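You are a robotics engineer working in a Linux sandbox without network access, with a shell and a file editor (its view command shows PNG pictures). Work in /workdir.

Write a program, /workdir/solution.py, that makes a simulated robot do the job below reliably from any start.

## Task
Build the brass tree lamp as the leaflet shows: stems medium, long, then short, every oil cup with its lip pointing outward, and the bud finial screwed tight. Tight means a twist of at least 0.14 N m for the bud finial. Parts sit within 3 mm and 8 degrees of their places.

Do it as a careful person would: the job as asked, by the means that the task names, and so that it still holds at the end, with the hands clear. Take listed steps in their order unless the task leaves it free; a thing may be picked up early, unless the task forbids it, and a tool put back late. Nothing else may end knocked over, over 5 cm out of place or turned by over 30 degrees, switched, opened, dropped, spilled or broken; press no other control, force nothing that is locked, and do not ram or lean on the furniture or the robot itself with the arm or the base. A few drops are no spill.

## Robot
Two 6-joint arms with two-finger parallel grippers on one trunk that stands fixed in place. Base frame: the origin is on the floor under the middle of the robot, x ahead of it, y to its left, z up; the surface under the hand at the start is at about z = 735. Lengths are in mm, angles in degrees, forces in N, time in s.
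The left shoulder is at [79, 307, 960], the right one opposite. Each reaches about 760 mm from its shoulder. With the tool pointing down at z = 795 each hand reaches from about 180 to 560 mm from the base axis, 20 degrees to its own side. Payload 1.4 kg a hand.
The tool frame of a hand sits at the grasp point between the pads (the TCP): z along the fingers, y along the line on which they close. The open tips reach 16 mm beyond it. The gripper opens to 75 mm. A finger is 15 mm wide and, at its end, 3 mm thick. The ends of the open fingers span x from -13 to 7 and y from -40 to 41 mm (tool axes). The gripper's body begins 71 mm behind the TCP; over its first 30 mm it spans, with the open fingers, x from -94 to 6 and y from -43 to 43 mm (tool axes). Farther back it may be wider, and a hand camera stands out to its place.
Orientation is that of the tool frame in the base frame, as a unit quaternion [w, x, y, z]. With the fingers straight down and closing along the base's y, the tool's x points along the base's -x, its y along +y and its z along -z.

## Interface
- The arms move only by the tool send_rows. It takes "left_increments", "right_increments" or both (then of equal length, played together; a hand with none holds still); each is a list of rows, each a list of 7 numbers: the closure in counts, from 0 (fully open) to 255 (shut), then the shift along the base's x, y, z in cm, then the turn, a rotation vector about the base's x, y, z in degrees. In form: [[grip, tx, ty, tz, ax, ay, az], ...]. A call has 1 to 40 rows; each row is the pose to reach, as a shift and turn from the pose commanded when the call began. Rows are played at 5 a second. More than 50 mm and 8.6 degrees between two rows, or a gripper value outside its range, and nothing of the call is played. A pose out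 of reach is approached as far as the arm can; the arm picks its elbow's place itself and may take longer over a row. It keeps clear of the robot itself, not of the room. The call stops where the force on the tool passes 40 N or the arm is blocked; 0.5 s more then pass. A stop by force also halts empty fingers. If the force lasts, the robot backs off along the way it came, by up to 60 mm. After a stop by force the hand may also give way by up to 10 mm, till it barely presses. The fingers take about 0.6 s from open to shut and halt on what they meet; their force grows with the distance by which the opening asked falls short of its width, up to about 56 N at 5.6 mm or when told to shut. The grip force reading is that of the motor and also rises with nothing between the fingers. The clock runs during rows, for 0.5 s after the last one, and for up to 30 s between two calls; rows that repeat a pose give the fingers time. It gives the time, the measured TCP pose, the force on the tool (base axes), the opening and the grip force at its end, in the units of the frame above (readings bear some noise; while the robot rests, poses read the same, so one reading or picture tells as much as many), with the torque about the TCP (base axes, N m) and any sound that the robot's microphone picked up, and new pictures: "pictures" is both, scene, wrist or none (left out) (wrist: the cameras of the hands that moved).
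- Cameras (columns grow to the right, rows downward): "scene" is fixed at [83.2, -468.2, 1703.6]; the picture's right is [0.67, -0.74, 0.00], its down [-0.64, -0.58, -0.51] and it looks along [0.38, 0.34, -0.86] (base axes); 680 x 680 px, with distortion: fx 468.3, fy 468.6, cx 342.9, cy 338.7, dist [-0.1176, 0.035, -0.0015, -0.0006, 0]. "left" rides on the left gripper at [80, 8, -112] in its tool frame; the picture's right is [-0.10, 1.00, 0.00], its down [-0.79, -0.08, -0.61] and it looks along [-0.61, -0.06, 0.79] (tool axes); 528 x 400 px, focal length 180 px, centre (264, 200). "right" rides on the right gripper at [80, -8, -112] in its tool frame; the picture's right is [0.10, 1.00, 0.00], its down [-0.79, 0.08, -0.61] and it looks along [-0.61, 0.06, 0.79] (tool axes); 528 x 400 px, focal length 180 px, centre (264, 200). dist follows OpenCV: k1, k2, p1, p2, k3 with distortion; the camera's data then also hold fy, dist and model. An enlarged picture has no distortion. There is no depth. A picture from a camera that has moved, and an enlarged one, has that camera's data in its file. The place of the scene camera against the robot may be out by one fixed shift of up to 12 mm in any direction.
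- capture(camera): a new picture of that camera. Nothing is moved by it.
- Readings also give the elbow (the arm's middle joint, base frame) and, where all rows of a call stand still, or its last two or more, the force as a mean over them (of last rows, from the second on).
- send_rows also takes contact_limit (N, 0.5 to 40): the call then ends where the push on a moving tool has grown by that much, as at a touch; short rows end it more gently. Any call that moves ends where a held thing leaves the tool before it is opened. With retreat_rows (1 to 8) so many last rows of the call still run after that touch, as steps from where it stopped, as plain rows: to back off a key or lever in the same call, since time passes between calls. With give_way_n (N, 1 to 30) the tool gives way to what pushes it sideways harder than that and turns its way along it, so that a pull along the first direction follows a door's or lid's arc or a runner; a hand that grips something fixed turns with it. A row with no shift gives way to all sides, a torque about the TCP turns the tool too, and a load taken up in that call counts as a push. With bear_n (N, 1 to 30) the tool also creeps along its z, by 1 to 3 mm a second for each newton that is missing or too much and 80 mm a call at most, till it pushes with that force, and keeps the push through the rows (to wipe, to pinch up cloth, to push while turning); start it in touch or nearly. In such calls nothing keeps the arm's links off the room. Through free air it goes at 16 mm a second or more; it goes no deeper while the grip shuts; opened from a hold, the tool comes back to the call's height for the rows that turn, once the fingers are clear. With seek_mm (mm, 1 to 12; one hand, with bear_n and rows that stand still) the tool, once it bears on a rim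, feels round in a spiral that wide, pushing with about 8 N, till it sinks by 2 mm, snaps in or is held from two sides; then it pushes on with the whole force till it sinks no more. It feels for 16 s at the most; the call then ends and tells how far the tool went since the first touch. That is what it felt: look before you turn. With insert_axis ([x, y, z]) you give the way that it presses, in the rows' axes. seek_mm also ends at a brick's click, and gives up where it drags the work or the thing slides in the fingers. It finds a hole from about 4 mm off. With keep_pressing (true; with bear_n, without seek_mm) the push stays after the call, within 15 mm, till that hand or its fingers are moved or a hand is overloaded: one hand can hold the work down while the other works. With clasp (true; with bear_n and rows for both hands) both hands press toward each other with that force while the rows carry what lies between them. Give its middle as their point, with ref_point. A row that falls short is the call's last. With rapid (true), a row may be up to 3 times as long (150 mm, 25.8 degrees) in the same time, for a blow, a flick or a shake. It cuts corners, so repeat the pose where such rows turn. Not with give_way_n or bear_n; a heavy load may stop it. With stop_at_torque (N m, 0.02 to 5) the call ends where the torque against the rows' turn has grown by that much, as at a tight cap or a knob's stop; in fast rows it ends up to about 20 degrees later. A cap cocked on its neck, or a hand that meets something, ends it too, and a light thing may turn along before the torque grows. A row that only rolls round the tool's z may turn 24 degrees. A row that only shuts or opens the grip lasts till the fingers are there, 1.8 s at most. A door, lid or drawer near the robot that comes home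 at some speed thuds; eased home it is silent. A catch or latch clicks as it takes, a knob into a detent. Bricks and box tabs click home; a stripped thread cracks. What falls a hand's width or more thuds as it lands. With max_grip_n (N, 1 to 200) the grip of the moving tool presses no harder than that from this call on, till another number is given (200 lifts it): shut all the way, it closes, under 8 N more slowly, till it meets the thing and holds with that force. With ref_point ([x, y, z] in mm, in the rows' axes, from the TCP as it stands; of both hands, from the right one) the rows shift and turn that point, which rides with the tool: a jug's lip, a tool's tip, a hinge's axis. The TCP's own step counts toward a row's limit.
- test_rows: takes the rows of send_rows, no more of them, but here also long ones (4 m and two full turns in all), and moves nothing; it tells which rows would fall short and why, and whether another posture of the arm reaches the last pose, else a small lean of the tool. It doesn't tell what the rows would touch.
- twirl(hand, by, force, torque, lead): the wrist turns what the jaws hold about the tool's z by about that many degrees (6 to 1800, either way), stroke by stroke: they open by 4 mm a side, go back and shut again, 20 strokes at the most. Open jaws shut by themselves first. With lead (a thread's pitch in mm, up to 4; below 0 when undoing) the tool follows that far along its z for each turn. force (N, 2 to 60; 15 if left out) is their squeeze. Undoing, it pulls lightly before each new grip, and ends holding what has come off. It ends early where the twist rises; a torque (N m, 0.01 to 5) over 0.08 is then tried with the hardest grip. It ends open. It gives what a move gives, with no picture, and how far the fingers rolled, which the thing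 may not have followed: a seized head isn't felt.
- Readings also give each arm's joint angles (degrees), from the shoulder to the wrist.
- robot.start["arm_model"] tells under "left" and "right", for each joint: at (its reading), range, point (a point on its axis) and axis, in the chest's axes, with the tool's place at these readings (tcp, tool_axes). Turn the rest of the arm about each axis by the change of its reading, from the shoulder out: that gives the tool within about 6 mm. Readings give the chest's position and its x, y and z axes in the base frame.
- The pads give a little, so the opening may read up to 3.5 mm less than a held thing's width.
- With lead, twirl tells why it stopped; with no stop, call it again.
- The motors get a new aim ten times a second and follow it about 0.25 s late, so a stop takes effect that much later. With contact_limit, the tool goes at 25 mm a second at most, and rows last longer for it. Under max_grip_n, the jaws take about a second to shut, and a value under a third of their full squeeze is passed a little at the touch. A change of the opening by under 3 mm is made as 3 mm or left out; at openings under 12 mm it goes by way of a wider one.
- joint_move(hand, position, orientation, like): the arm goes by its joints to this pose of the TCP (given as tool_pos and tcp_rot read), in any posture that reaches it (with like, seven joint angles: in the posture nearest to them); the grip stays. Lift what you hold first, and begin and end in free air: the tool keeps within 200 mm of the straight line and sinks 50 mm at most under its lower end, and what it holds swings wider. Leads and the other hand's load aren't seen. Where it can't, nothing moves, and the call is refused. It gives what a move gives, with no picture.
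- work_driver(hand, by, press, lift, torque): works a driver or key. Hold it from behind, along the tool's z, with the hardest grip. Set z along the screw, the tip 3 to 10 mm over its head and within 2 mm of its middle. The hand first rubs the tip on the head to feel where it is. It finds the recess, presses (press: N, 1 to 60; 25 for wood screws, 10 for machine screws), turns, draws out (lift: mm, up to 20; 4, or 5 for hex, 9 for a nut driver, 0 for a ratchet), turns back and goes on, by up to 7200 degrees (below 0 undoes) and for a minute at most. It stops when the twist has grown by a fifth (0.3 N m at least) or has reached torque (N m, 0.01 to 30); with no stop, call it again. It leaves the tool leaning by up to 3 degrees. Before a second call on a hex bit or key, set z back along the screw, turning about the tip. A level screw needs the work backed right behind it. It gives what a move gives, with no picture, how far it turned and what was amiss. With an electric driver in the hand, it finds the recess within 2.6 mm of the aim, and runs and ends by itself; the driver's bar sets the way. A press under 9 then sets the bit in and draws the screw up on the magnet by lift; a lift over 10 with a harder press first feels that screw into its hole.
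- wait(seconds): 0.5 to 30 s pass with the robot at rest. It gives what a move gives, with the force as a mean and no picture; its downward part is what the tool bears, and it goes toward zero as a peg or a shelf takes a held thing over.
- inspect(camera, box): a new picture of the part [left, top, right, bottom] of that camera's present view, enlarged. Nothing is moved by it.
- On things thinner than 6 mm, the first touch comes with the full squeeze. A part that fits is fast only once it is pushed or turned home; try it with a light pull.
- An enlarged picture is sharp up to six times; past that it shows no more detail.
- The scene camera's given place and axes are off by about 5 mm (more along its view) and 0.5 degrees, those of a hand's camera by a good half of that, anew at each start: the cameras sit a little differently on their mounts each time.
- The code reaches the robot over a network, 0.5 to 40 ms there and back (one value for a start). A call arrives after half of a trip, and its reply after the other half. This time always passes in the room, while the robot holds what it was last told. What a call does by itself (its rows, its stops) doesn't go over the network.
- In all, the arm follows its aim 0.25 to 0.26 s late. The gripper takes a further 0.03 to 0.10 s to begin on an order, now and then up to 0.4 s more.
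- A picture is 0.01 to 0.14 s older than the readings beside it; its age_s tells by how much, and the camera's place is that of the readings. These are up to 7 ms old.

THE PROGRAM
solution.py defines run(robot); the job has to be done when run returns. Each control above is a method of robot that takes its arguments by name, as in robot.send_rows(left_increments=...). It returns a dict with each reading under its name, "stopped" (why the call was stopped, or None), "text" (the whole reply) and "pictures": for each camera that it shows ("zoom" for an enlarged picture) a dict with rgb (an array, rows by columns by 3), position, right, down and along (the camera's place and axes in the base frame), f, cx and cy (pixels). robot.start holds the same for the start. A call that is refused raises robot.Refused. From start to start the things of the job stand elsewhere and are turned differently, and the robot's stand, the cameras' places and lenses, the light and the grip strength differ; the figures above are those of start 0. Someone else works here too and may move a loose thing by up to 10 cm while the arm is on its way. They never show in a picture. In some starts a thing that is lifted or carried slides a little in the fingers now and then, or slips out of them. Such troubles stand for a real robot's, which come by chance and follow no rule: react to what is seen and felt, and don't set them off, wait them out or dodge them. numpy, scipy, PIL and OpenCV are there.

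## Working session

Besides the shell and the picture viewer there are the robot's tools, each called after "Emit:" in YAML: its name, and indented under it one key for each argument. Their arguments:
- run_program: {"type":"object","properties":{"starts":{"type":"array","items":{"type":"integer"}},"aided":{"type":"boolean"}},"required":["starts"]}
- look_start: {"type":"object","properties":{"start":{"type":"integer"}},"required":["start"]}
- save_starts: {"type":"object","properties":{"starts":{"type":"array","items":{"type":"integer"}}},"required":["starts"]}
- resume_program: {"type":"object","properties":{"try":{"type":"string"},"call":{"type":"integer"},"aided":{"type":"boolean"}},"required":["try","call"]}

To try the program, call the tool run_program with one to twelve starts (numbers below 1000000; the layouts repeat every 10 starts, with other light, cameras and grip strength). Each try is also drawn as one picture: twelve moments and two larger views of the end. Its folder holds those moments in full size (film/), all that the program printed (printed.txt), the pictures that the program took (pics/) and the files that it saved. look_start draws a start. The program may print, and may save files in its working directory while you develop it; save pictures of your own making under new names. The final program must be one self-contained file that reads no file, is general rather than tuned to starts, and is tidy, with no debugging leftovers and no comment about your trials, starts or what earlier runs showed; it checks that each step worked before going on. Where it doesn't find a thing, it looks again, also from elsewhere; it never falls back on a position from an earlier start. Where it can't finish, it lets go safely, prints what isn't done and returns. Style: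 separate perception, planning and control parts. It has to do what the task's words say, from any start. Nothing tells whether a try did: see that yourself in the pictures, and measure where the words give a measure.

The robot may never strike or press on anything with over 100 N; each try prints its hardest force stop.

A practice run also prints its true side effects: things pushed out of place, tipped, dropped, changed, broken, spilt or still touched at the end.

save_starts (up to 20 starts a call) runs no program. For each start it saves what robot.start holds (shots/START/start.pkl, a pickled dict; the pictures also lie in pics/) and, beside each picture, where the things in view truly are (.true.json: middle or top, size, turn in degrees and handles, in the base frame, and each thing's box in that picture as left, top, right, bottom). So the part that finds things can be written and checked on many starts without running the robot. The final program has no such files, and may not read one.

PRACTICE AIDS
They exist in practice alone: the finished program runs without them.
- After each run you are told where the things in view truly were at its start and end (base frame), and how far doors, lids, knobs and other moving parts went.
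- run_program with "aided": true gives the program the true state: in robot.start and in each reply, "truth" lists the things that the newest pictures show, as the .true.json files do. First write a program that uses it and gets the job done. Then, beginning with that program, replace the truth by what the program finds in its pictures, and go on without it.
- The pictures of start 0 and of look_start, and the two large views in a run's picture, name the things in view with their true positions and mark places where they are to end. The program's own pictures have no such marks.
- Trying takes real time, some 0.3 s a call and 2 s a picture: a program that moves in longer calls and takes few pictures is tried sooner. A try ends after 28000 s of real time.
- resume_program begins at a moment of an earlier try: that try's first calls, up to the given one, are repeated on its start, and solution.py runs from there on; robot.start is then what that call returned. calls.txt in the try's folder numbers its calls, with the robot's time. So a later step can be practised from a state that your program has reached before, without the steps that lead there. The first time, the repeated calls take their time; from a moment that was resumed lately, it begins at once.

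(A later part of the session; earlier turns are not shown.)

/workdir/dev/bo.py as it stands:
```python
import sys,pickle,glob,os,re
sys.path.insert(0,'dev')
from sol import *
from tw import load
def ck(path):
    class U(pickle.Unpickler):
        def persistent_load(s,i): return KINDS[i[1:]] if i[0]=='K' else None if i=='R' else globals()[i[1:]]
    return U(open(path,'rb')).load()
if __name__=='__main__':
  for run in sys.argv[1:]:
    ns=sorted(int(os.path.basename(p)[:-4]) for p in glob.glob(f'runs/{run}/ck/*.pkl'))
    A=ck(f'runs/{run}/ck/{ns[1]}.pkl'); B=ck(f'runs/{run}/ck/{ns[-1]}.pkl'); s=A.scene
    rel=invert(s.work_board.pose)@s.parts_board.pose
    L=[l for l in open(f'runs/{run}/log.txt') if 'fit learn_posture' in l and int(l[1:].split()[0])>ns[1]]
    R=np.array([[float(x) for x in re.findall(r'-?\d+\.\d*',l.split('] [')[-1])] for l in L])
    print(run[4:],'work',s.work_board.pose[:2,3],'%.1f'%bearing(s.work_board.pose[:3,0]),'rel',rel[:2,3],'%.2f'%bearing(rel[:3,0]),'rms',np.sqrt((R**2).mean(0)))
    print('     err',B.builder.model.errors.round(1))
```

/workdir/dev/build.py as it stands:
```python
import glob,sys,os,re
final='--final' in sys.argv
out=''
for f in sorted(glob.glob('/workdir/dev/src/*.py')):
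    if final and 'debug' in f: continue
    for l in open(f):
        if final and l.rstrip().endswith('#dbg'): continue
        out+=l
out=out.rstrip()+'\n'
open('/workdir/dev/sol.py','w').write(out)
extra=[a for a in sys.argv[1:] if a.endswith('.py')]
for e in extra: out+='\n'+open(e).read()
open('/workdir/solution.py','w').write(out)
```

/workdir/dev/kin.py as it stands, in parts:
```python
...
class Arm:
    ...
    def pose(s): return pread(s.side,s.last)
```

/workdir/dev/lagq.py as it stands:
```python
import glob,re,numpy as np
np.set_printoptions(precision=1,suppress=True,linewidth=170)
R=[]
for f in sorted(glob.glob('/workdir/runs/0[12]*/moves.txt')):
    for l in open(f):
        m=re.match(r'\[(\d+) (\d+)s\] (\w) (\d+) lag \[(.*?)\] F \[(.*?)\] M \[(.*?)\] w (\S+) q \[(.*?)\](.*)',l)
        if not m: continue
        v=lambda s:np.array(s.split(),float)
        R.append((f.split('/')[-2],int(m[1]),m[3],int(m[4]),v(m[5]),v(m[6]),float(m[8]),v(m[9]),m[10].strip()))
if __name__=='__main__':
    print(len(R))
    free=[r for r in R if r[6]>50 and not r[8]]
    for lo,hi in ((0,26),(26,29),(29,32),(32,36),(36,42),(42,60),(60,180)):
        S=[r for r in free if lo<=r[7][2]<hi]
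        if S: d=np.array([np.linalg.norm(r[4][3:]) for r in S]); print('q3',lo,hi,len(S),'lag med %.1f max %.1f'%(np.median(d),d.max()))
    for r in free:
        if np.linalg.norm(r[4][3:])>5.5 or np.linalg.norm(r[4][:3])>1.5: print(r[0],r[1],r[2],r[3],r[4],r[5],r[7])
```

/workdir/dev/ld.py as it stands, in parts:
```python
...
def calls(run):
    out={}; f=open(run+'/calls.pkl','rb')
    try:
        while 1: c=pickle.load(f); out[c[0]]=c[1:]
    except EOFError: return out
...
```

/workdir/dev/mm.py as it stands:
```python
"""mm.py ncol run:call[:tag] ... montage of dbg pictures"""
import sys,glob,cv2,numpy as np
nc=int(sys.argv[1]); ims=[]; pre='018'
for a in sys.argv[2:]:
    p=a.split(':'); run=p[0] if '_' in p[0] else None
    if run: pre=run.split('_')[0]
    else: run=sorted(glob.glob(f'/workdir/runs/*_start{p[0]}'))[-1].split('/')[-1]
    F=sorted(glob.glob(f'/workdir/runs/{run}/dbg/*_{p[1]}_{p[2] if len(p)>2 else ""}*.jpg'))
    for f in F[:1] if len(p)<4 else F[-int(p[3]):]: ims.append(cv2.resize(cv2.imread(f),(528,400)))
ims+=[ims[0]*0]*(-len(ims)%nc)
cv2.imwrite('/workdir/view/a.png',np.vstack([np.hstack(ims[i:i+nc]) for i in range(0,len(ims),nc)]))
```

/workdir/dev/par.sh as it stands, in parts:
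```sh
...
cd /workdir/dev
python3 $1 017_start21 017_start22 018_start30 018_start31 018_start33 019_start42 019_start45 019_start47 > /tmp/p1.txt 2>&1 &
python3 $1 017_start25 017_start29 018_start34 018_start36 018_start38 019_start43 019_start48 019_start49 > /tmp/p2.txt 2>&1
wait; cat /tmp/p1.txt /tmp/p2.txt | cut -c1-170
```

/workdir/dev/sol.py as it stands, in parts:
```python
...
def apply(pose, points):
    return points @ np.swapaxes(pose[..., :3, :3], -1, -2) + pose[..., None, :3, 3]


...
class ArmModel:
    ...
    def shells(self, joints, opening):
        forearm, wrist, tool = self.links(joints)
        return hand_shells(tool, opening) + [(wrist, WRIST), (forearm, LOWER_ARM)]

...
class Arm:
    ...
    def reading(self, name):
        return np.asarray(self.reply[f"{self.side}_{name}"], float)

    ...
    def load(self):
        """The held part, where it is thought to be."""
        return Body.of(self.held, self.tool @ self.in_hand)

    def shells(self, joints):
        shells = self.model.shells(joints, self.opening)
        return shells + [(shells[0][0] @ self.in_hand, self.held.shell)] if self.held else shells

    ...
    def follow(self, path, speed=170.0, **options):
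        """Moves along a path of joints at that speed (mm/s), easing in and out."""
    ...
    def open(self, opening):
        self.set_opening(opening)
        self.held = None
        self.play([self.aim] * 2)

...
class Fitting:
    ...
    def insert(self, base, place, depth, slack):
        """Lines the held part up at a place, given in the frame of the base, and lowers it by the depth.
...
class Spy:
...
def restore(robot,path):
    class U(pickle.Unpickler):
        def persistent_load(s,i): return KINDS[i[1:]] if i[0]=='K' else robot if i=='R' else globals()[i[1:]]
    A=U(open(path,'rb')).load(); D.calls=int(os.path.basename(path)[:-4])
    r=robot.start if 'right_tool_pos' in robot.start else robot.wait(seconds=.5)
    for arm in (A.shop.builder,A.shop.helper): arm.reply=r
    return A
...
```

```bash
cd /workdir && python3 - <<'EOF'
import sys; sys.path.insert(0,'dev')
from lagq import *
for r in R:
    if r[0][-1]=='3' and r[2]=='r' and r[7][3]>=77 and r[6]>50: print(r[0],r[1],r[3],r[4],r[5],r[7])
EOF
python3 - <<'EOF'
import sys,pickle; sys.path.insert(0,'/workdir/dev')
from bo import *
import numpy as np
for run,c,n in (('020_start53',65,60),('019_start43',None,59)):
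    ns=sorted(int(os.path.basename(p)[:-4]) for p in glob.glob(f'/workdir/runs/{run}/ck/*.pkl'))
    A=ck(f'/workdir/runs/{run}/ck/{ns[1]}.pkl'); m=A.builder.model
    f=open(f'/workdir/runs/{run}/calls.pkl','rb')
    while True:
        k,nm,kw,r=pickle.load(f)
        if k==n: break
    A.builder.reply=r; q=A.builder.joints; print(q, r['right_joint angles'], r['chest position'])
    for P,sh in m.shells(q,75):
        pts=apply(P,sh.points); print(pts.min(0).round(),pts.max(0).round())
    print('foot',A.scene.foot.pose[:3,3])
EOF
```

```text
012_start3 5 9 [-0.2 -0.3  0.1  0.6 -0.4  0.1] [-3.1 -0.2 -3. ] [ 1. 14. 72. 79.  1.  1.]
012_start3 7 11 [-0.2 -0.5 -0.3 -0.6 -1.2  1.8] [-3.7  0.6 -2.1] [-12.  16.  69.  80.  -3. -12.]
012_start3 16 8 [-0.3  0.2 -0.1 -1.4  0.1 -1.7] [0.8 0.6 0.3] [-61.  13.  85.  83. -43. -65.]
012_start3 56 11 [-0.9 -1.4  0.2  5.1 -1.6  1. ] [ 4.9 -1.   0.4] [-17.  52.  35.  80. -11.  47.]
012_start3 59 7 [-0.3 -1.3 -0.3  5.5  0.5 -0.7] [-5.6  0.6 -3.2] [-4. 52. 31. 80. -9. 18.]
018_start33 5 9 [-0.2 -0.2 -0.   1.8 -1.   3.3] [-3.4  0.1 -2.5] [ 1. 14. 70. 81.  0.  1.]
018_start33 7 10 [-0.1 -0.1 -0.2 -1.7 -0.5 -2.8] [-0.2  0.4  1. ] [-13.  15.  70.  80.  -3. -12.]
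018_start33 56 11 [-0.4 -0.3  0.4 -0.6 -1.6 -0.5] [-5.   1.2 -1.6] [-18.  50.  38.  81. -11.  47.]
018_start33 59 7 [ 0.1  0.2 -0.  -1.1 -1.6 -4.2] [ 6.2 -0.7  1.3] [ -5.  49.  35.  79. -10.  17.]
018_start33 621 5 [-0.1  0.1 -0.1 -0.4 -1.4 -1.3] [-1.3  1.  -0.5] [-13.  24.  69.  77. -15. -53.]
018_start33 629 15 [ 0.3 -0.1 -0.1  0.6 -0.2  0.2] [-0.5 -1.2  0.4] [ 1. 31. 57. 77. 23. 25.]
018_start33 781 10 [ 0.2 -0.1  0.5 -0.9 -1.4  1.6] [0.8 0.5 0.6] [ 1. 30. 57. 77. 23. 24.]
018_start33 941 10 [ 0.1  0.3  0.  -0.4 -0.9  2. ] [-6.  -0.4 -2.6] [ 1. 31. 55. 79. 23. 25.]
018_start33 1005 5 [ 0.2 -0.3 -0.3 -0.7 -0.6  1.1] [ 3.6 -0.9  1.9] [-11.  24.  66.  81. -13. -68.]
018_start33 1075 7 [ 0.1 -0.3  0.3  0.7 -1.4 -1.8] [-2.4 -0.9 -1.6] [ 8. 23. 63. 82. 13. 56.]
018_start33 1149 8 [ 0.  -0.1 -0.1  0.7  1.5 -1. ] [-5.2 -1.1 -3.8] [-2. 24. 57. 79. -2. -1.]
018_start33 1151 12 [-0.1 -0.1 -0.2  0.5  0.6 -1.2] [ 2.1 -0.7  1.5] [ -3.  31.  60.  84. -17. -88.]
018_start33 1153 2 [-0.2 -0.2  0.1 -0.2  0.3 -1.1] [-4.1  1.4 -1.6] [ -3.  31.  60.  84. -17. -87.]
019_start43 5 9 [-0.3 -0.1  0.2 -0.5 -0.1  0.1] [-3.6 -0.5 -4.1] [ 1. 14. 72. 79.  1.  1.]
019_start43 7 11 [-0.3 -0.1 -0.2 -0.6 -0.3  0.7] [-4.2  0.4 -3.5] [-12.  17.  68.  80.  -3. -12.]
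019_start43 56 11 [-0.1 -0.1  0.2 -0.1 -0.2  0.4] [-5.6  2.8 -2.1] [-18.  51.  37.  81. -11.  47.]
019_start43 59 7 [-0.2 -3.5 -0.1 14.8 -0.2  3. ] [-4.4  0.8 -2.2] [-5. 52. 30. 78. -9. 18.]
019_start43 179 6 [ 0.1  0.  -0.1 -0.3 -0.6  0.7] [-5.8  1.2 -2.1] [-10.  46.  43.  81.   5.  58.]
019_start43 236 6 [ 0.1 -0.1  0.1  0.1  0.4 -1.8] [5.9 0.9 0.6] [  6.  48.  42.  78.  -3. -18.]
019_start43 577 6 [ 0.1 -0.3  0.1 -0.8  0.9 -2. ] [-3.3 -0.8 -2.3] [ 9. 23. 63. 84. 15. 68.]
019_start43 661 13 [ 0.2 -0.6 -0.2  0.  -0.7 -1.4] [-5.1  0.4 -3.3] [-3. 31. 49. 83. -2. -3.]
019_start43 663 12 [ 0.  -0.   0.3 -0.5 -0.2 -1.6] [-3.9  0.8 -2.5] [ -3.  30.  61.  84. -14. -87.]
019_start43 665 3 [-0.  -0.2  0.3 -0.2 -0.1 -0.8] [-2.5 -0.1 -2.5] [ -2.  31.  59.  84. -14. -86.]
020_start53 9 9 [-0.4 -0.4 -0.2  0.4 -0.9  0.1] [-2.9  0.1 -1.9] [ 1. 15. 71. 78.  1.  1.]
020_start53 11 11 [-0.1 -0.3 -0.2  0.  -0.7  2.3] [ 3.5 -1.7  2.7] [-12.  17.  67.  80.  -3. -12.]
020_start53 20 9 [-0.2 -0.  -0.1 -0.6 -0.1 -0.8] [-2.   3.2 -2.1] [-56.  16.  85.  83. -33. -63.]
020_start53 27 10 [ 0.1 -0.2  0.2  0.2 -2.   2. ] [-3.1 -1.7 -2.9] [28. 26. 54. 81.  1. 13.]
020_start53 60 11 [-1.5 -3.8  0.1 18.1 -6.8  2.6] [-6.6  1.7 -2.5] [-18.  55.  30.  80. -11.  46.]
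020_start53 63 4 [ -0.2   3.5   0.3 -11.4   4.5  -1.1] [4.7 0.1 0.6] [-12.  47.  50.  79. -23.  37.]
[-18.22  55.1   30.43  80.06 -11.41  46.39] [-18.2, 55.0, 0.0, 30.8, 79.8, 78.6, 46.5] [-0.0, -0.1, 959.9]
[ 493. -503. 1000.] [ 622. -370. 1148.]
[ 465. -420. 1043.] [ 531. -307. 1087.]
[ 574. -463.  943.] [ 638. -362. 1026.]
[ 484. -508.  925.] [ 548. -402. 1001.]
[ 467. -518. 1064.] [ 657. -389. 1232.]
[ 268. -490. 1063.] [ 552. -328. 1235.]
foot [ 470.31 -311.87  747.  ]
[-4.71 52.12 29.66 78.45 -9.36 17.57] [-4.7, 52.3, 0.0, 29.4, 78.6, 80.7, 17.5] [0.0, 0.1, 959.9]
[ 509. -385. 1020.] [ 638. -263. 1179.]
[ 427. -325. 1044.] [ 536. -257. 1095.]
[ 546. -303.  963.] [ 644. -245. 1063.]
[ 512. -398.  948.] [ 610. -333. 1042.]
[ 479. -380. 1091.] [ 666. -288. 1262.]
[ 276. -378. 1077.] [ 551. -276. 1262.]
foot [ 470.35 -312.78  747.  ]
```

```bash
cd /workdir && python3 - <<'EOF'
import sys; sys.path.insert(0,'dev')
from lagq import *
for run,c,s in (('018_start33',624,'l'),('018_start30',1277,'l'),('020_start50',560,'l'),('020_start56',761,'r'),('018_start33',961,'r'),('018_start34',340,'l'),('018_start38',285,'l'),('020_start50',155,'r')):
    S=[r for r in R if r[0]==run and r[2]==s]; i=[r[1] for r in S].index(c); print(run)
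    for r in S[i-3:i+3]: print('  ',r[1],r[3],r[4],'w',r[6],r[7],r[8][:50])
EOF
```

```text
018_start33
   581 6 [-0.1  0.2  0.  -0.4  3.3 -0.2] w 56.4 [-37.  46.  77.  69.  21. -54.] 
   583 16 [-0.2  0.7 -0.2 -1.4  2.9 -0.2] w 56.4 [ 16. -14.  94.  66.   1.   1.] 
   597 23 [ 0.1 -0.2 -0.  -3.3  2.4  2. ] w 56.4 [-61.  41.  50.  35.  -1. -73.] 
   624 23 [-0.1 -0.3  0.1  3.8 -4.2 -0.9] w 56.4 [ 14. -15.  95.  64.  -1.  -1.] 
   695 14 [ 0.2 -0.2  0.1  0.3 -0.9 -1.1] w 56.4 [-40.  13.  95.  55.  10.  39.] 
   698 7 [-0.1 -0.2 -0.   0.7 -0.5  0.3] w 56.4 [-58.  24.  83.  62. -18. -18.] 
018_start30
   1251 8 [ 0.4  0.   0.3  0.2 -1.7  0.8] w 56.6 [ 14. -15.  95.  65.  -1.  -1.] 
   1258 14 [-0.3 -0.1  0.1 -2.  -2.7  2.6] w 56.6 [-27.  41.  62.  61.  -7.  58.] 
   1262 5 [ 0.1  0.3 -0.2  1.5  0.8 -0.8] w 56.6 [-40.  60.  27.  76. -22.  23.] 
   1277 9 [ 0.3  0.   0.1  1.1  1.9 -5.2] w 56.6 [-35.  10. 105.  56.   2.  35.] 
   1280 7 [-0.2  0.1 -0.5  0.1 -2.8  3. ] w 56.6 [-53.  17.  91.  60. -20. -22.] 
   1289 12 [-0.1 -0.3  0.5  0.4  2.   1.1] w 56.6 [-2. 40. 56. 65.  9. 36.] 
020_start50
   555 2 [-0.3 -0.4 -0.1 -0.7  1.  -1.5] w 41.7 [-40.  50.  81.  34. -13. -48.] 
   557 2 [ 0.1 -0.1  0.  -1.5  1.2 -3.3] w 57.7 [-40.  51.  81.  35. -13. -48.] 
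   558 7 [ 0.1  0.1 -0.1 -2.5  2.3 -3.9] w 57.7 [-40.  42.  73.  51. -13. -48.] 
   560 16 [-0.2  0.1  0.1 -1.7  5.1 -3. ] w 57.7 [ 16. -15.  96.  65.   1.   1.] 
   574 19 [-0.2 -0.1  0.3 -0.2  0.7  0.1] w 57.7 [-48.  33.  51.  41.  12.  45.] 
   589 19 [-0.2 -0.2 -0.   0.3 -1.5  1.9] w 57.7 [ -7.  45.  75.  50. -24. 105.] 
020_start56
   756 2 [ 0.   0.1 -0.3  0.5 -0.1  0.1] w 26.7 [ 26.  11. 139. -54.  62.   3.] 
   758 2 [-0.1  0.1 -0.6 -0.9  0.7  0.5] w 42.6 [ 27.  11. 139. -54.  62.   3.] 
   759 5 [ 0.4 -0.3  0.7  4.   0.6 -0.4] w 42.6 [ 36.   6. 144. -52.  71.   6.] 
   761 17 [ 0.7 -0.3 -0.5  5.3  1.5  2. ] w 53.5 [ 6.  6. 86. 55.  1.  2.] 
   762 6 [ 0.1  0.1 -0.2 -1.5  0.8 -0.5] w 53.5 [ 6. 11. 92. 45.  2.  1.] 
   764 2 [ 0.1  0.2  0.  -1.2  0.6 -0.7] w 45.5 [ 6. 12. 92. 45.  2.  1.] 
018_start33
   955 14 [ 0.1  0.3  0.1  2.2 -1.9  3.1] w 56.4 [-48.  15. 115.  21.   0.   3.] 
   958 4 [-0.  -0.1  0.3 -1.2  1.3 -0.7] w 56.4 [-47.  20. 123.   9.   4.  10.] 
   960 4 [ 0.1  0.1 -0.  -1.   1.3 -3.6] w 56.4 [-47.  14. 119.  19.   4.  11.] 
   961 5 [-0.1 -0.  -0.1 -1.  -0.1 -5.8] w 56.4 [-42.   9. 101.  52.  10.  39.] 
   964 7 [ 0.  -0.  -0.3  1.1 -0.2  1.8] w 56.4 [-62.  17.  91.  59. -19. -19.] 
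   967 5 [ 0.3 -0.1  0.1  0.8  1.7  4.1] w 56.4 [-38.  27.  93.  45.  15.  14.] 
018_start34
   323 2 [ 0.   0.1  0.4 -1.   4.2  1.1] w 56.5 [-33.  43.  97.  16. -23. -35.] 
   324 6 [-0.  -0.1  0.1  0.1  2.1 -1.5] w 56.5 [-32.  34.  93.  29. -23. -35.] 
   326 14 [ 0.2 -0.3  0.6  2.   1.9 -0.1] w 56.5 [ 15. -15.  95.  64.  -0.  -0.] 
   340 19 [-0.2  0.4  0.3 -2.2  5.2  3.4] w 56.5 [-37.  21.  88.  35.  38.  73.] 
   361 15 [-0.1 -0.3 -0.3  0.9 -0.7 -1.3] w 56.5 [-1. 43. 76. 64. -9. 84.] 
   364 4 [ 0.2 -0.1 -0.3  2.1 -1.  -0.5] w 56.5 [-1. 48. 76. 60. -9. 80.] 
018_start38
   281 2 [-0.7 -0.6 -0.   2.1 -1.5 -0.7] w 40.3 [-44.  32. 126.  -6.   6.   7.] 
   282 2 [-0.5 -0.1  0.1  0.7 -0.4 -0.2] w 40.3 [-44.  32. 127.  -6.   6.   7.] 
   284 2 [-0.   0.3  0.1 -1.2  1.5 -4.1] w 56.5 [-44.  32. 127.  -7.   6.   7.] 
   285 7 [ 0.1 -0.2 -0.1 -2.1  2.2 -5.4] w 56.5 [-44.  15. 122.  15.   6.   8.] 
   287 15 [ 0.1  0.3  0.3  0.6  2.4 -5. ] w 56.5 [ 15. -15.  96.  64.  -0.   0.] 
   301 21 [ 0.2  0.4  0.1 -1.8  0.4  0.8] w 56.5 [-31.  38.  76.  29.  32. 104.] 
020_start50
   150 6 [ 0.1  0.3 -0.2  1.2 -1.2  0.2] w 67.1 [ -5.  64.  67.   7. -24. -26.] {'contact_limit': 14}
   151 3 [ 0.2  0.2 -0.1  2.  -0.9 -0. ] w 51.9 [ -5.  65.  67.   7. -24. -26.] 
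   152 7 [ 0.2  1.4 -0.3 -3.2 -2.1 -6.4] w 51.9 [ -5.  55.  63.  22. -24. -26.] 
   155 27 [-0.4  0.5  0.1  0.6 -4.8 -5.7] w 51.9 [ 52.  11. 128.   5.  -3.   1.] 
   157 4 [-0.7  0.8  0.2  0.7 -4.7 -4.7] w 51.9 [ 53.  19. 132.  -6.  -2.   2.] 
   158 3 [-0.8  0.6  0.1  0.7 -4.3 -2.8] w 51.9 [ 53.  25. 134. -14.  -2.   2.] 
```

```bash
cd /workdir && cat > dev/x7.py <<'EOF'
def run(robot):
    robot=Spy(robot); A=restore(robot,'/workdir/runs/020_start53/ck/0.pkl'); arm=A.builder
    arm.commanded=arm.read_pose
    def go(q):
        q=np.array(q,float); r=arm.follow([arm.aim,q]); print(q,'->',(arm.joints-q).round(1),'M',arm.reading('moment'),r or '')
    go([-30,30,60,60,0,0])
    for base in ([-30,30,50],[-30,52,30]):
        for q5,q6 in ((-10,47),(-10,18),(-10,0),(0,30),(10,30),(-10,-30),(10,-30),(-25,30),(-10,80)):
            go(base+[70,q5,q6]); go(base+[86,q5,q6])
EOF
python3 dev/build.py dev/x7.py
```

```text
(no output)
```

Emit:
resume_program:
  try: "runs/020_start53"
  call: 9
  aided: true

```text
start 53: the program ran to its end; ended at 78 s after 37 calls; force stops 0; side effects: none; picture: runs/021_start53/film.png
truly, at the start (base frame, mm): medium lamp stem middle [622.0, -316.0, 757.0], turned 39.0 degrees; four-armed crown middle [520.0, 90.0, 759.0], turned -90.0 degrees; brass oil cup middle [370.0, 315.0, 760.0], turned -172.0 degrees; brass oil cup middle [455.0, 308.0, 760.0], turned 136.0 degrees; brass oil cup middle [561.0, 310.0, 760.0], turned 110.0 degrees; brass oil cup middle [389.0, 61.0, 760.0], turned 163.0 degrees; long lamp stem middle [592.0, -483.0, 777.0], turned 171.0 degrees; three-armed crown middle [461.0, -531.0, 759.0], turned -69.0 degrees; brass oil cup middle [349.0, 203.0, 747.0], turned -76.0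 degrees; brass oil cup middle [469.0, 209.0, 760.0], turned 148.0 degrees; brass oil cup middle [563.0, 222.0, 760.0], turned -30.0 degrees; short lamp stem middle [573.0, -540.0, 761.0], turned -90.0 degrees; bud finial middle [573.0, -220.0, 773.0], turned -90.0 degrees; lamp foot middle [478.0, -310.0, 863.0], turned -90.0 degrees; green school t-shirt middle [423.0, 511.0, 769.0], its own corners (two of the hem, then the upper outer ends) [[436.0, 478.0, 745.0], [440.0, 504.0, 740.0], [508.0, 569.0, 740.0], [321.0, 484.0, 740.0]], the middle of its top edge [405.0, 555.0, 741.0], 22% lying open; washing basket middle [420.0, 505.0, 780.0], turned 0.0 degrees
truly, at the end (base frame, mm): medium lamp stem middle [622.0, -316.0, 757.0], turned 39.0 degrees; four-armed crown middle [520.0, 90.0, 759.0], turned -90.0 degrees; brass oil cup middle [370.0, 315.0, 760.0], turned -172.0 degrees; brass oil cup middle [455.0, 308.0, 760.0], turned 136.0 degrees; brass oil cup middle [561.0, 310.0, 760.0], turned 110.0 degrees; brass oil cup middle [389.0, 61.0, 760.0], turned 163.0 degrees; long lamp stem middle [592.0, -483.0, 777.0], turned 171.0 degrees; three-armed crown middle [461.0, -531.0, 759.0], turned -69.0 degrees; brass oil cup middle [349.0, 203.0, 747.0], turned -76.0 degrees; brass oil cup middle [469.0, 209.0, 760.0], turned 148.0 degrees; brass oil cup middle [563.0, 222.0, 760.0], turned -30.0 degrees; short lamp stem middle [573.0, -540.0, 761.0], turned -90.0 degrees; bud finial middle [573.0, -220.0, 773.0], turned -90.0 degrees; washing basket middle [420.0, 505.0, 780.0], turned 0.0 degrees; green school t-shirt middle [423.0, 511.0, 769.0], its own corners (two of the hem, then the upper outer ends) [[436.0, 478.0, 745.0], [440.0, 504.0, 740.0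], [508.0, 569.0, 740.0], [321.0, 484.0, 740.0]], the middle of its top edge [405.0, 555.0, 741.0], 22% lying open; lamp work board middle [488.0, -380.0, 747.0], turned -90.0 degrees
  30.  50.  70.  10.  30.] -> [-0.1  0.4 -0.9  0.9 -0.7 -0.1] M [0.05 0.01 0.02] 
[-30.  30.  50.  86.  10.  30.] -> [-0.1  0.2 -0.1 -1.4 -0.4 -0.1] M [-0.08 -0.11 -0.02] 
[-30.  30.  50.  70. -10. -30.] -> [ 0.   0.7 -1.1  1.2 -0.   0.1] M [ 0.    0.02 -0.03] 
[-30.  30.  50.  86. -10. -30.] -> [ 0.1  1.  -1.5 -0.9 -0.1  0. ] M [-0.11 -0.13  0.  ] 
[-30.  30.  50.  70.  10. -30.] -> [ 0.   0.6 -1.   0.9 -0.5  0. ] M [ 0.01 -0.08 -0.04] 
[-30.  30.  50.  86.  10. -30.] -> [-0.1  0.6 -0.5 -1.2 -0.  -0. ] M [-0.05 -0.15 -0.02] 
[-30.  30.  50.  70. -25.  30.] -> [-0.2  0.5 -0.8  0.9 -0.7 -0.7] M [-0.07 -0.03 -0.02] 
[-30.  30.  50.  86. -25.  30.] -> [-0.   0.4 -0.9 -0.5 -0.4 -0.4] M [-0.02 -0.08  0.03] 
[-30.  30.  50.  70. -10.  80.] -> [ 0.  -0.8  1.8 -1.3 -0.7 -0.3] M [ 0.02 -0.06  0.02] 
[-30.  30.  50.  86. -10.  80.] -> [-0.  -0.8  1.4 -1.1 -0.4 -0.3] M [-0.03  0.    0.  ] 
[-30.  52.  30.  70. -10.  47.] -> [ 0.  -0.8  2.7 -1.3 -0.6  0.1] M [0.   0.04 0.  ] 
[-30.  52.  30.  86. -10.  47.] -> [-0.1 -0.5  1.3 -4.5 -0.4 -0.1] M [-0.17 -0.27 -0.03] 
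[-30.  52.  30.  70. -10.  18.] -> [-0.1 -0.3  0.9 -0.  -0.6 -0.1] M [ 0.03 -0.01  0.02] 
[-30.  52.  30.  86. -10.  18.] -> [-0.2  0.6 -1.3 -5.  -0.5 -0.4] M [-0.29 -0.46  0.  ] 
[-30.  52.  30.  70. -10.   0.] -> [-0.1  1.4 -2.7  1.8 -0.4 -0. ] M [-0.07 -0.05 -0.01] 
[-30.  52.  30.  86. -10.   0.] -> [ 0.  -0.9  1.7 -4.9 -0.1 -0. ] M [-0.2  -0.38  0.03] 
[-30.  52.  30.  70.   0.  30.] -> [-0.   0.5 -1.3  0.9 -0.8 -0.4] M [-0.01 -0.05  0.05] 
[-30.  52.  30.  86.   0.  30.] -> [-0.2  1.1 -2.  -5.8 -0.5 -0.2] M [-0.33 -0.59 -0.02] 
[-30.  52.  30.  70.  10.  30.] -> [-0.1  0.4 -1.2  0.9 -0.9 -0.2] M [0.06 0.02 0.01] 
[-30.  52.  30.  86.  10.  30.] -> [-0.2  0.2 -0.4 -4.9 -0.5 -0.2] M [-0.25 -0.43 -0.02] 
[-30.  52.  30.  70. -10. -30.] -> [ 0.1  0.8 -1.6  1.4  0.1  0.1] M [ 0.01  0.   -0.03] 
[-30.  52.  30.  86. -10. -30.] -> [ 0.1  0.5 -0.9 -5.1  0.  -0.1] M [-0.33 -0.53  0.04] 
[-30.  52.  30.  70.  10. -30.] -> [-0.   2.  -4.3  2.9 -0.3 -0. ] M [-0.01 -0.05  0.  ] 
[-30.  52.  30.  86.  10. -30.] -> [-0.   0.2 -0.4 -5.4  0.   0.1] M [-0.26 -0.46 -0.01] 
[-30.  52.  30.  70. -25.  30.] -> [-0.   1.5 -2.3  1.5 -0.7 -0.4] M [0.03 0.02 0.02] 
[-30.  52.  30.  86. -25.  30.] -> [ 0.1  0.3 -0.5 -4.5 -0.4 -0.2] M [-0.21 -0.38 -0.01] 
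[-30.  52.  30.  70. -10.  80.] -> [-0.1 -1.   2.4 -1.2 -0.9 -0.4] M [0.04 0.04 0.04] 
[-30.  52.  30.  86. -10.  80.] -> [-0.  -1.3  3.  -4.2 -0.3 -0.1] M [-0.12 -0.27  0.02]
```

```bash
cd /workdir; grep -n "found\|look oil\|MOVE oil\|SETBACK" runs/020_start59/log.txt | awk -F'[[ ]' '$2>540' | cut -c1-170 | head -70
```

```text
316:[564 764s c167]   found oil cup [300.39 234.69 750.84] tilt 47 yaw -117 match 0.52
317:[564 764s c167]   found bud finial [357.78 -47.28 749.09] tilt 87 yaw 117 match 0.82
318:[564 764s c167]   found oil cup [508.34 351.96 759.8 ] tilt 0 yaw 118 match 0.92
319:[564 764s c167]   found short stem [ 608.95 -500.39  760.78] tilt 0 yaw -1 match 0.95
320:[564 764s c168] MOVE oil cup(300,235 t47) l c18 a=32 wp=18 az=61 -> (436,74 t0)
322:[567 788s c170] look oil cup 0.40 [ 12.29  -9.63 -23.54  -4.44   5.46  -1.78]
323:[567 788s c170] SETBACK the oil cup is not where it was 
327:[573 800s c174]   found oil cup [297.91 238.96 747.46] tilt 0 yaw -120 match 0.77
330:[579 810s c178] MOVE oil cup(298,239 t0) l c18 a=-24 wp=24 az=-130 -> (292,86 t0)
332:[582 818s c181] look oil cup 0.21 [-0.04 -0.08 -1.66  8.32  5.76 -1.95]
333:[582 818s c181] SETBACK the oil cup is not where it was 
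337:[588 827s c184]   found oil cup [297.77 238.93 747.41] tilt 0 yaw -120 match 0.76
340:[594 837s c189] MOVE oil cup(298,239 t0) l c18 a=0 wp=0 az=-120 -> (292,86 t0)
342:[597 845s c191] look oil cup 0.14 [-0.04 -0.02 -1.98  4.24  0.62 -1.9 ]
343:[597 845s c191] SETBACK the oil cup is not where it was 
347:[603 854s c195]   found oil cup [297.34 239.5  747.45] tilt 0 yaw -120 match 0.77
350:[609 864s c200] MOVE oil cup(297,239 t0) l c18 a=16 wp=16 az=60 -> (436,74 t0)
352:[612 871s c202] look oil cup 0.28 [ 0.27 -0.15 -1.89  1.21 -4.47  6.66]
353:[612 871s c202] SETBACK the oil cup is not where it was 
363:[636 894s c222]   found oil cup [301.2  235.42 750.18] tilt 54 yaw -137 match 0.56
364:[636 894s c222]   found bud finial [358.04 -47.79 748.99] tilt 87 yaw 125 match 0.84
365:[636 894s c222]   found oil cup [508.41 351.85 759.76] tilt 0 yaw 120 match 0.94
366:[636 894s c222]   found short stem [ 608.   -500.29  760.84] tilt 0 yaw -1 match 0.94
367:[636 894s c223] MOVE oil cup(508,352 t0) l c22 a=32 wp=32 az=70 -> (292,86 t0)
369:[639 917s c224] look oil cup 0.87 [ 0.7  -0.12 -4.48 -0.11  3.2  -0.12]
370:[641 919s c224] look oil cup 0.86 [-0.01 -0.04  0.18 -0.23 -0.09  0.32]
376:[658 941s c225] look oil cup 0.89 [-0.03 -0.12  0.62 -1.46 -1.08 -2.29]
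377:[658 941s c225] MOVE oil cup(291,85 t0) r c5 a=16 wp=16 az=-219 -> goal
379:[662 950s c226] look oil cup 0.92 [-0.09  0.36 -0.13 -3.13 13.72 -0.54]
380:[664 952s c227] look oil cup 0.00 [ 0.    0.    0.    3.6  -2.05  2.76]
381:[664 952s c227] SETBACK the oil cup is not under the hand 
385:[672 965s c231]   found oil cup [283.53   5.47 747.19] tilt 0 yaw -30 match 0.89
388:[678 972s c235]   found oil cup [283.72   4.4  746.3 ] tilt 0 yaw -31 match 0.87
389:[678 972s c236] MOVE oil cup(284,4 t0) r c5 a=16 wp=16 az=-221 -> goal
391:[682 986s c236] look oil cup 0.92 [-0.1   0.47  0.03 -4.46 12.51 -1.76]
392:[684 988s c237] look oil cup 0.89 [-0.03  0.17  0.11 -0.46  0.64  0.32]
408:[710 1021s c244] MOVE oil cup(301,235 t54) l c25 a=39 wp=19 az=59 -> (436,74 t0)
410:[713 1026s c245] look oil cup 0.49 [25.84  0.58 -1.25 -4.49  4.4  -0.83]
411:[713 1026s c245] SETBACK the oil cup is not where it was 
415:[719 1039s c249]   found oil cup [298.43 239.39 747.4 ] tilt 0 yaw -120 match 0.79
418:[725 1048s c253] MOVE oil cup(298,239 t0) r c16 a=39 wp=39 az=80 -> goal
420:[729 1062s c256] look oil cup 0.24 [ 0.15 -0.14 12.28 -2.16 -1.33  2.25]
421:[729 1062s c256] SETBACK the oil cup is not where it was 
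425:[736 1078s c259]   found oil cup [297.85 239.59 747.39] tilt 0 yaw -120 match 0.74
428:[742 1087s c264] MOVE oil cup(298,240 t0) l c20 a=0 wp=0 az=40 -> (364,98 t0)
430:[745 1093s c266] look oil cup 0.42 [ 0.14  0.16  0.59  1.37  0.24 -3.74]
431:[745 1093s c266] SETBACK the oil cup is not where it was 
435:[751 1104s c270]   found oil cup [298.03 239.48 747.3 ] tilt 0 yaw -120 match 0.73
438:[757 1114s c274] MOVE oil cup(298,239 t0) l c20 a=-32 wp=32 az=50 -> (364,98 t0)
440:[760 1121s c277] look oil cup 0.27 [-0.12 -0.14 -5.89  5.81  1.31  0.91]
441:[760 1121s c277] SETBACK the oil cup is not where it was 
451:[784 1144s c293]   found oil cup [298.54 238.99 746.94] tilt 0 yaw -115 match 0.55
452:[784 1144s c293]   found bud finial [358.51 -47.73 748.83] tilt 87 yaw 111 match 0.83
453:[784 1144s c293]   found short stem [ 608.38 -501.21  760.67] tilt 0 yaw -1 match 0.95
454:[784 1144s c293] MOVE oil cup(299,239 t0) l c20 a=16 wp=16 az=25 -> (436,74 t0)
456:[787 1163s c296] look oil cup 0.45 [  0.54  -0.47 -10.11  -0.69   1.1   -2.99]
457:[787 1163s c296] SETBACK the oil cup is not where it was 
461:[793 1174s c300]   found oil cup [297.74 239.89 747.54] tilt 0 yaw -120 match 0.75
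464:[799 1184s c304] MOVE oil cup(298,240 t0) r c21 a=39 wp=39 az=80 -> goal
466:[803 1197s c306] look oil cup 0.29 [-0.13  0.07 26.99 -2.72 12.41  1.22]
467:[803 1197s c306] SETBACK the oil cup is not where it was 
471:[810 1213s c311]   found oil cup [297.75 239.35 747.6 ] tilt 0 yaw -121 match 0.72
474:[816 1224s c316] MOVE oil cup(298,239 t0) l c22 a=-39 wp=39 az=-111 -> (292,86 t0)
476:[819 1231s c318] look oil cup 0.25 [-0.05 -0.12  1.41  6.72  4.34 -1.55]
477:[819 1231s c318] SETBACK the oil cup is not where it was 
481:[825 1241s c325]   found oil cup [297.69 239.58 747.47] tilt 0 yaw -121 match 0.79
484:[831 1254s c329] MOVE oil cup(298,240 t0) l c22 a=32 wp=32 az=-91 -> (292,86 t0)
486:[834 1261s c331] look oil cup 0.12 [-0.36 -0.01  2.06  2.77  7.88  3.03]
487:[834 1261s c331] SETBACK the oil cup is not where it was 
497:[858 1284s c346]   found oil cup [298.92 238.62 746.97] tilt 0 yaw -116 match 0.51
```

```bash
cd /workdir && ls runs/020_start59/dbg | awk -F_ '$2>=564 && $2<=600' | tr '\n' ' '; python3 dev/mm.py 3 59:567:sees 59:573:find:2 59:582:sees 59:597:sees 59:713:sees 59:719:find:2 59:729:sees
```

```text
324_564_find.jpg 325_564_find.jpg 326_564_find.jpg 327_564_find.jpg 328_564_find.jpg 329_564_find.jpg 330_564_find.jpg 331_564_find.jpg 332_566_learn_posture.jpg 333_567_sees.jpg 334_567_sees.jpg 335_567_sees.jpg 336_567_sees.jpg 337_567_sees.jpg 338_567_sees.jpg 339_569_learn_posture.jpg 340_572_learn_posture.jpg 341_573_find.jpg 342_573_find.jpg 343_575_learn_posture.jpg 344_578_learn_posture.jpg 345_579_find.jpg 346_579_find.jpg 347_581_learn_posture.jpg 348_582_sees.jpg 349_582_sees.jpg 350_582_sees.jpg 351_582_sees.jpg 352_582_sees.jpg 353_582_sees.jpg 354_584_learn_posture.jpg 355_587_learn_posture.jpg 356_588_find.jpg 357_588_find.jpg 358_590_learn_posture.jpg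 359_593_learn_posture.jpg 360_594_find.jpg 361_594_find.jpg 362_596_learn_posture.jpg 363_597_sees.jpg 364_597_sees.jpg 365_597_sees.jpg 366_597_sees.jpg 367_597_sees.jpg 368_597_sees.jpg 369_599_learn_posture.jpg 
```

View /workdir/view/a.png

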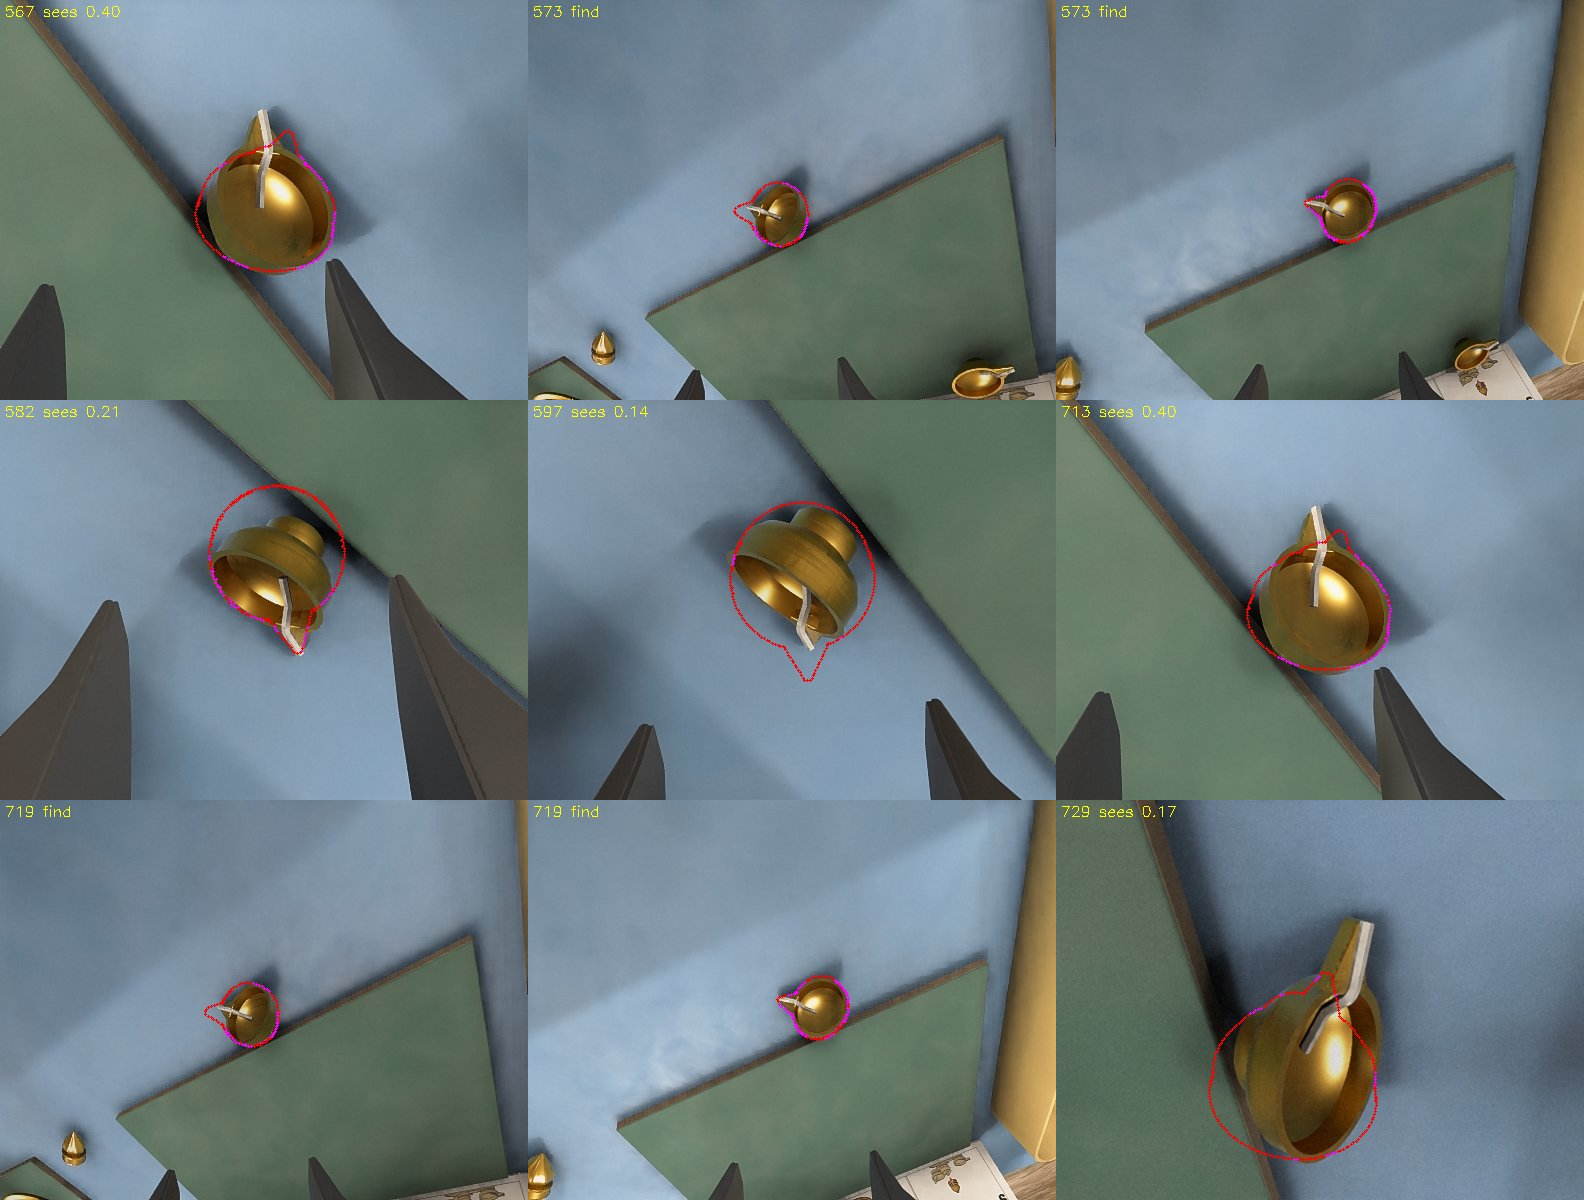

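```bash
cd /workdir && cat dev/replay.py dev/ld.py dev/ev5.py; ls cases; du -sh cases
```

```text
"""Replays a recorded run with its own code and dumps the state at each sight/sees/look_in_hand. usage: replay.py run"""
import sys,os,glob,pickle,json,cv2,numpy as np
class End(BaseException): pass
class Replay:
    class Refused(Exception): pass
    def __init__(s,run,n=0):
        s.run=run; s.C={}; f=open(run+'/calls.pkl','rb')
        try:
            while 1: c=pickle.load(f); s.C[c[0]]=c
        except EOFError: pass
        s.names=[l.split()[3] for l in open(run+'/calls.txt')]
        P=sorted((p for p in glob.glob(run+'/pics/*.png') if not os.path.basename(p).startswith('000')),key=lambda p:int(os.path.basename(p).split('_')[0]))
        s.P=dict(zip([i+1 for i,nm in enumerate(s.names) if nm in('inspect','capture')],P)); s.seek(n)
    def seek(s,n):
        s.n=n; k=max([k for k in s.C if k<=n],default=None); s.start=s.C[k][3] if k else None
    def nxt(s,name):
        s.n+=1
        if s.n>len(s.names) or s.names[s.n-1]!=name: raise End(s.n,name)
    def send_rows(s,**kw): s.nxt('send_rows'); return s.C[s.n][3]
    def shot(s): c=json.load(open(s.P[s.n][:-4]+'.json')); c['rgb']=cv2.imread(s.P[s.n])[...,::-1].copy(); return c
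    def capture(s,camera): s.nxt('capture'); return {'text':'','pictures':{camera:s.shot()}}
    def inspect(s,camera,box): s.nxt('inspect'); return {'text':'','pictures':{'zoom':s.shot()}}
if __name__=='__main__':
    RUN=os.path.abspath(sys.argv[1]); out="/workdir/cases/"+os.path.basename(RUN); os.makedirs(out,exist_ok=True); os.chdir(out)
    exec(compile(open(RUN+"/solution.py").read(),'s.py','exec'))
    R=Replay(RUN); cks=sorted(int(os.path.basename(f)[:-4]) for f in glob.glob(RUN+'/ck/*.pkl'))
    def hook(cls,name):
        old=getattr(cls,name)
        def new(self,*a,**k):
            with open(f'{out}/{name}_{R.n}.pkl','wb') as f: Pk(f).dump((self,a,k))
            return old(self,*a,**k)
        setattr(cls,name,new)
    hook(Fitting,'sight'); hook(Handling,'sees'); hook(Handling,'look_in_hand')
    spy=Spy.__new__(Spy); spy.Refused=R.Refused
    for nm in('send_rows','capture','inspect'): setattr(spy,nm,getattr(R,nm))
    def checkpoint(A,tag):
        if tag!='stroke' and R.n>first: raise End(R.n,'ck')
    for first in cks[1:]:
        R.seek(first); spy.start=R.start; A=restore(spy,f'{RUN}/ck/{first}.pkl')
        try: A.build()
        except End as e: print(first,e.args,end=' ',flush=True)
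import sys,io,contextlib,glob,os
sys.path.insert(0,'/workdir/dev')
src=open('/workdir/dev/sol.py').read(); exec(compile(src,'sol.py','exec'))
import json
def cam_pose(c): return make_pose(Rotation.from_matrix(np.array([c['right'],c['down'],c['along']]).T).as_matrix(),c['position'])
class FakeRobot:
    start={'right_tool_pos':0}
def state(run,n=None):
    f=sorted(glob.glob(run+'/ck/*.pkl'),key=lambda f:int(os.path.basename(f)[:-4]))[0] if n is None else f'{run}/ck/{n}.pkl'
    return restore(FakeRobot(),f)
def calls(run):
    out={}; f=open(run+'/calls.pkl','rb')
    try:
        while 1: c=pickle.load(f); out[c[0]]=c[1:]
    except EOFError: return out
def pic(A,f,side=None,opening=75.,spread=FIXED):
    c=json.load(open(f[:-4]+'.json')); P=cam_pose(c)
    arm=A.shop.builder if (side or ('left' if 'left' in f else 'right'))=='right' else A.shop.helper
    q=arm.model.read_joints(P@invert(arm.read_mount))
    p=Picture(cv2.imread(f)[...,::-1].copy(),c['f'],(c['cx']-.5,c['cy']-.5),Body([],arm.model.camera(q),spread),[i for i in hand_shells(arm.model.tool(q),opening) if i[1] is not CAMERA],(),A.scene.ledges); p.joints=q; p.arm=arm
    return p
"""ev5.py kind runs: errors of sees() against truth (X=code to patch)"""
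from ev import *
import ld
def true_frame(F,R):
    T=getattr(R,'board',None)
    if T is None:
        T=R.board=next((t for c in R.C.values() for t in c[3]['truth'] if t['name']=='lamp work board'))
    return shift(*T['centre'][:2],747)@turn('z',T['yaw']+90)@invert(F.scene.work_board.pose)
if __name__=='__main__':
  flt=sys.argv[1]; exec(os.environ.get('X',''),sys.modules['ld'].__dict__); E=[]
  old=ld.measured; got=[]
  ld.measured=lambda *a,**k:(got.append(old(*a,**k)),got[-1])[1]
  for run in sys.argv[2:]:
    for R,n,F,a,k in cases('018_start'+run if len(run)<4 else run,'sees'):
        arm,part,radius=a
        if flt not in part.kind.name or part.middle[2]>790: continue
        W=true_frame(F,R); F.sees(*a,**k); b=got[-1]; P=W@b.pose
        mine=apply(P,np.array([CENTRE.get(b.kind,b.kind.middle)]))[0]; t=truth_of(R,b.kind,mine)
        if t is None: continue
        S=turn('z',-bearing((W@b.pose-W@arm.model.camera(arm.joints))[:3,3]))[:3,:3]; e=S@(mine-t['centre'])
        ye=wrap(bearing(P[:3,0])-t['yaw']) if t['tilt']<10 and b.kind is CUP else 0
        up=t['tilt']<10 or b.kind is not CUP
        if norm(e)<12 and up: E.append(np.r_[e,ye,b.match*100,b.middle[2]<752,arm.side=='left'])
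        if os.environ.get('ALL') or b.match<.62 or (up and abs(ye)>3): print(run[-2:],n,arm.side[0],radius,'%.2f'%b.match,e.round(1),'yaw %.0f'%ye,'tilt %.0f/%d'%(tilt_of(b.pose),t['tilt']))
  E=np.array(E)
  for nm,s in(('table r',(E[:,5]==1)&(E[:,6]==0)),('board r',(E[:,5]==0)&(E[:,6]==0)),('table l',(E[:,5]==1)&(E[:,6]==1)),('board l',(E[:,5]==0)&(E[:,6]==1))):
    if s.any(): print(nm,s.sum(),'mean',E[s,:5].mean(0),'sd',E[s,:5].std(0))
018_start30
018_start31
018_start33
018_start34
018_start36
018_start38
019_start42
019_start43
019_start47
019_start48
019_start49
440M	cases
```

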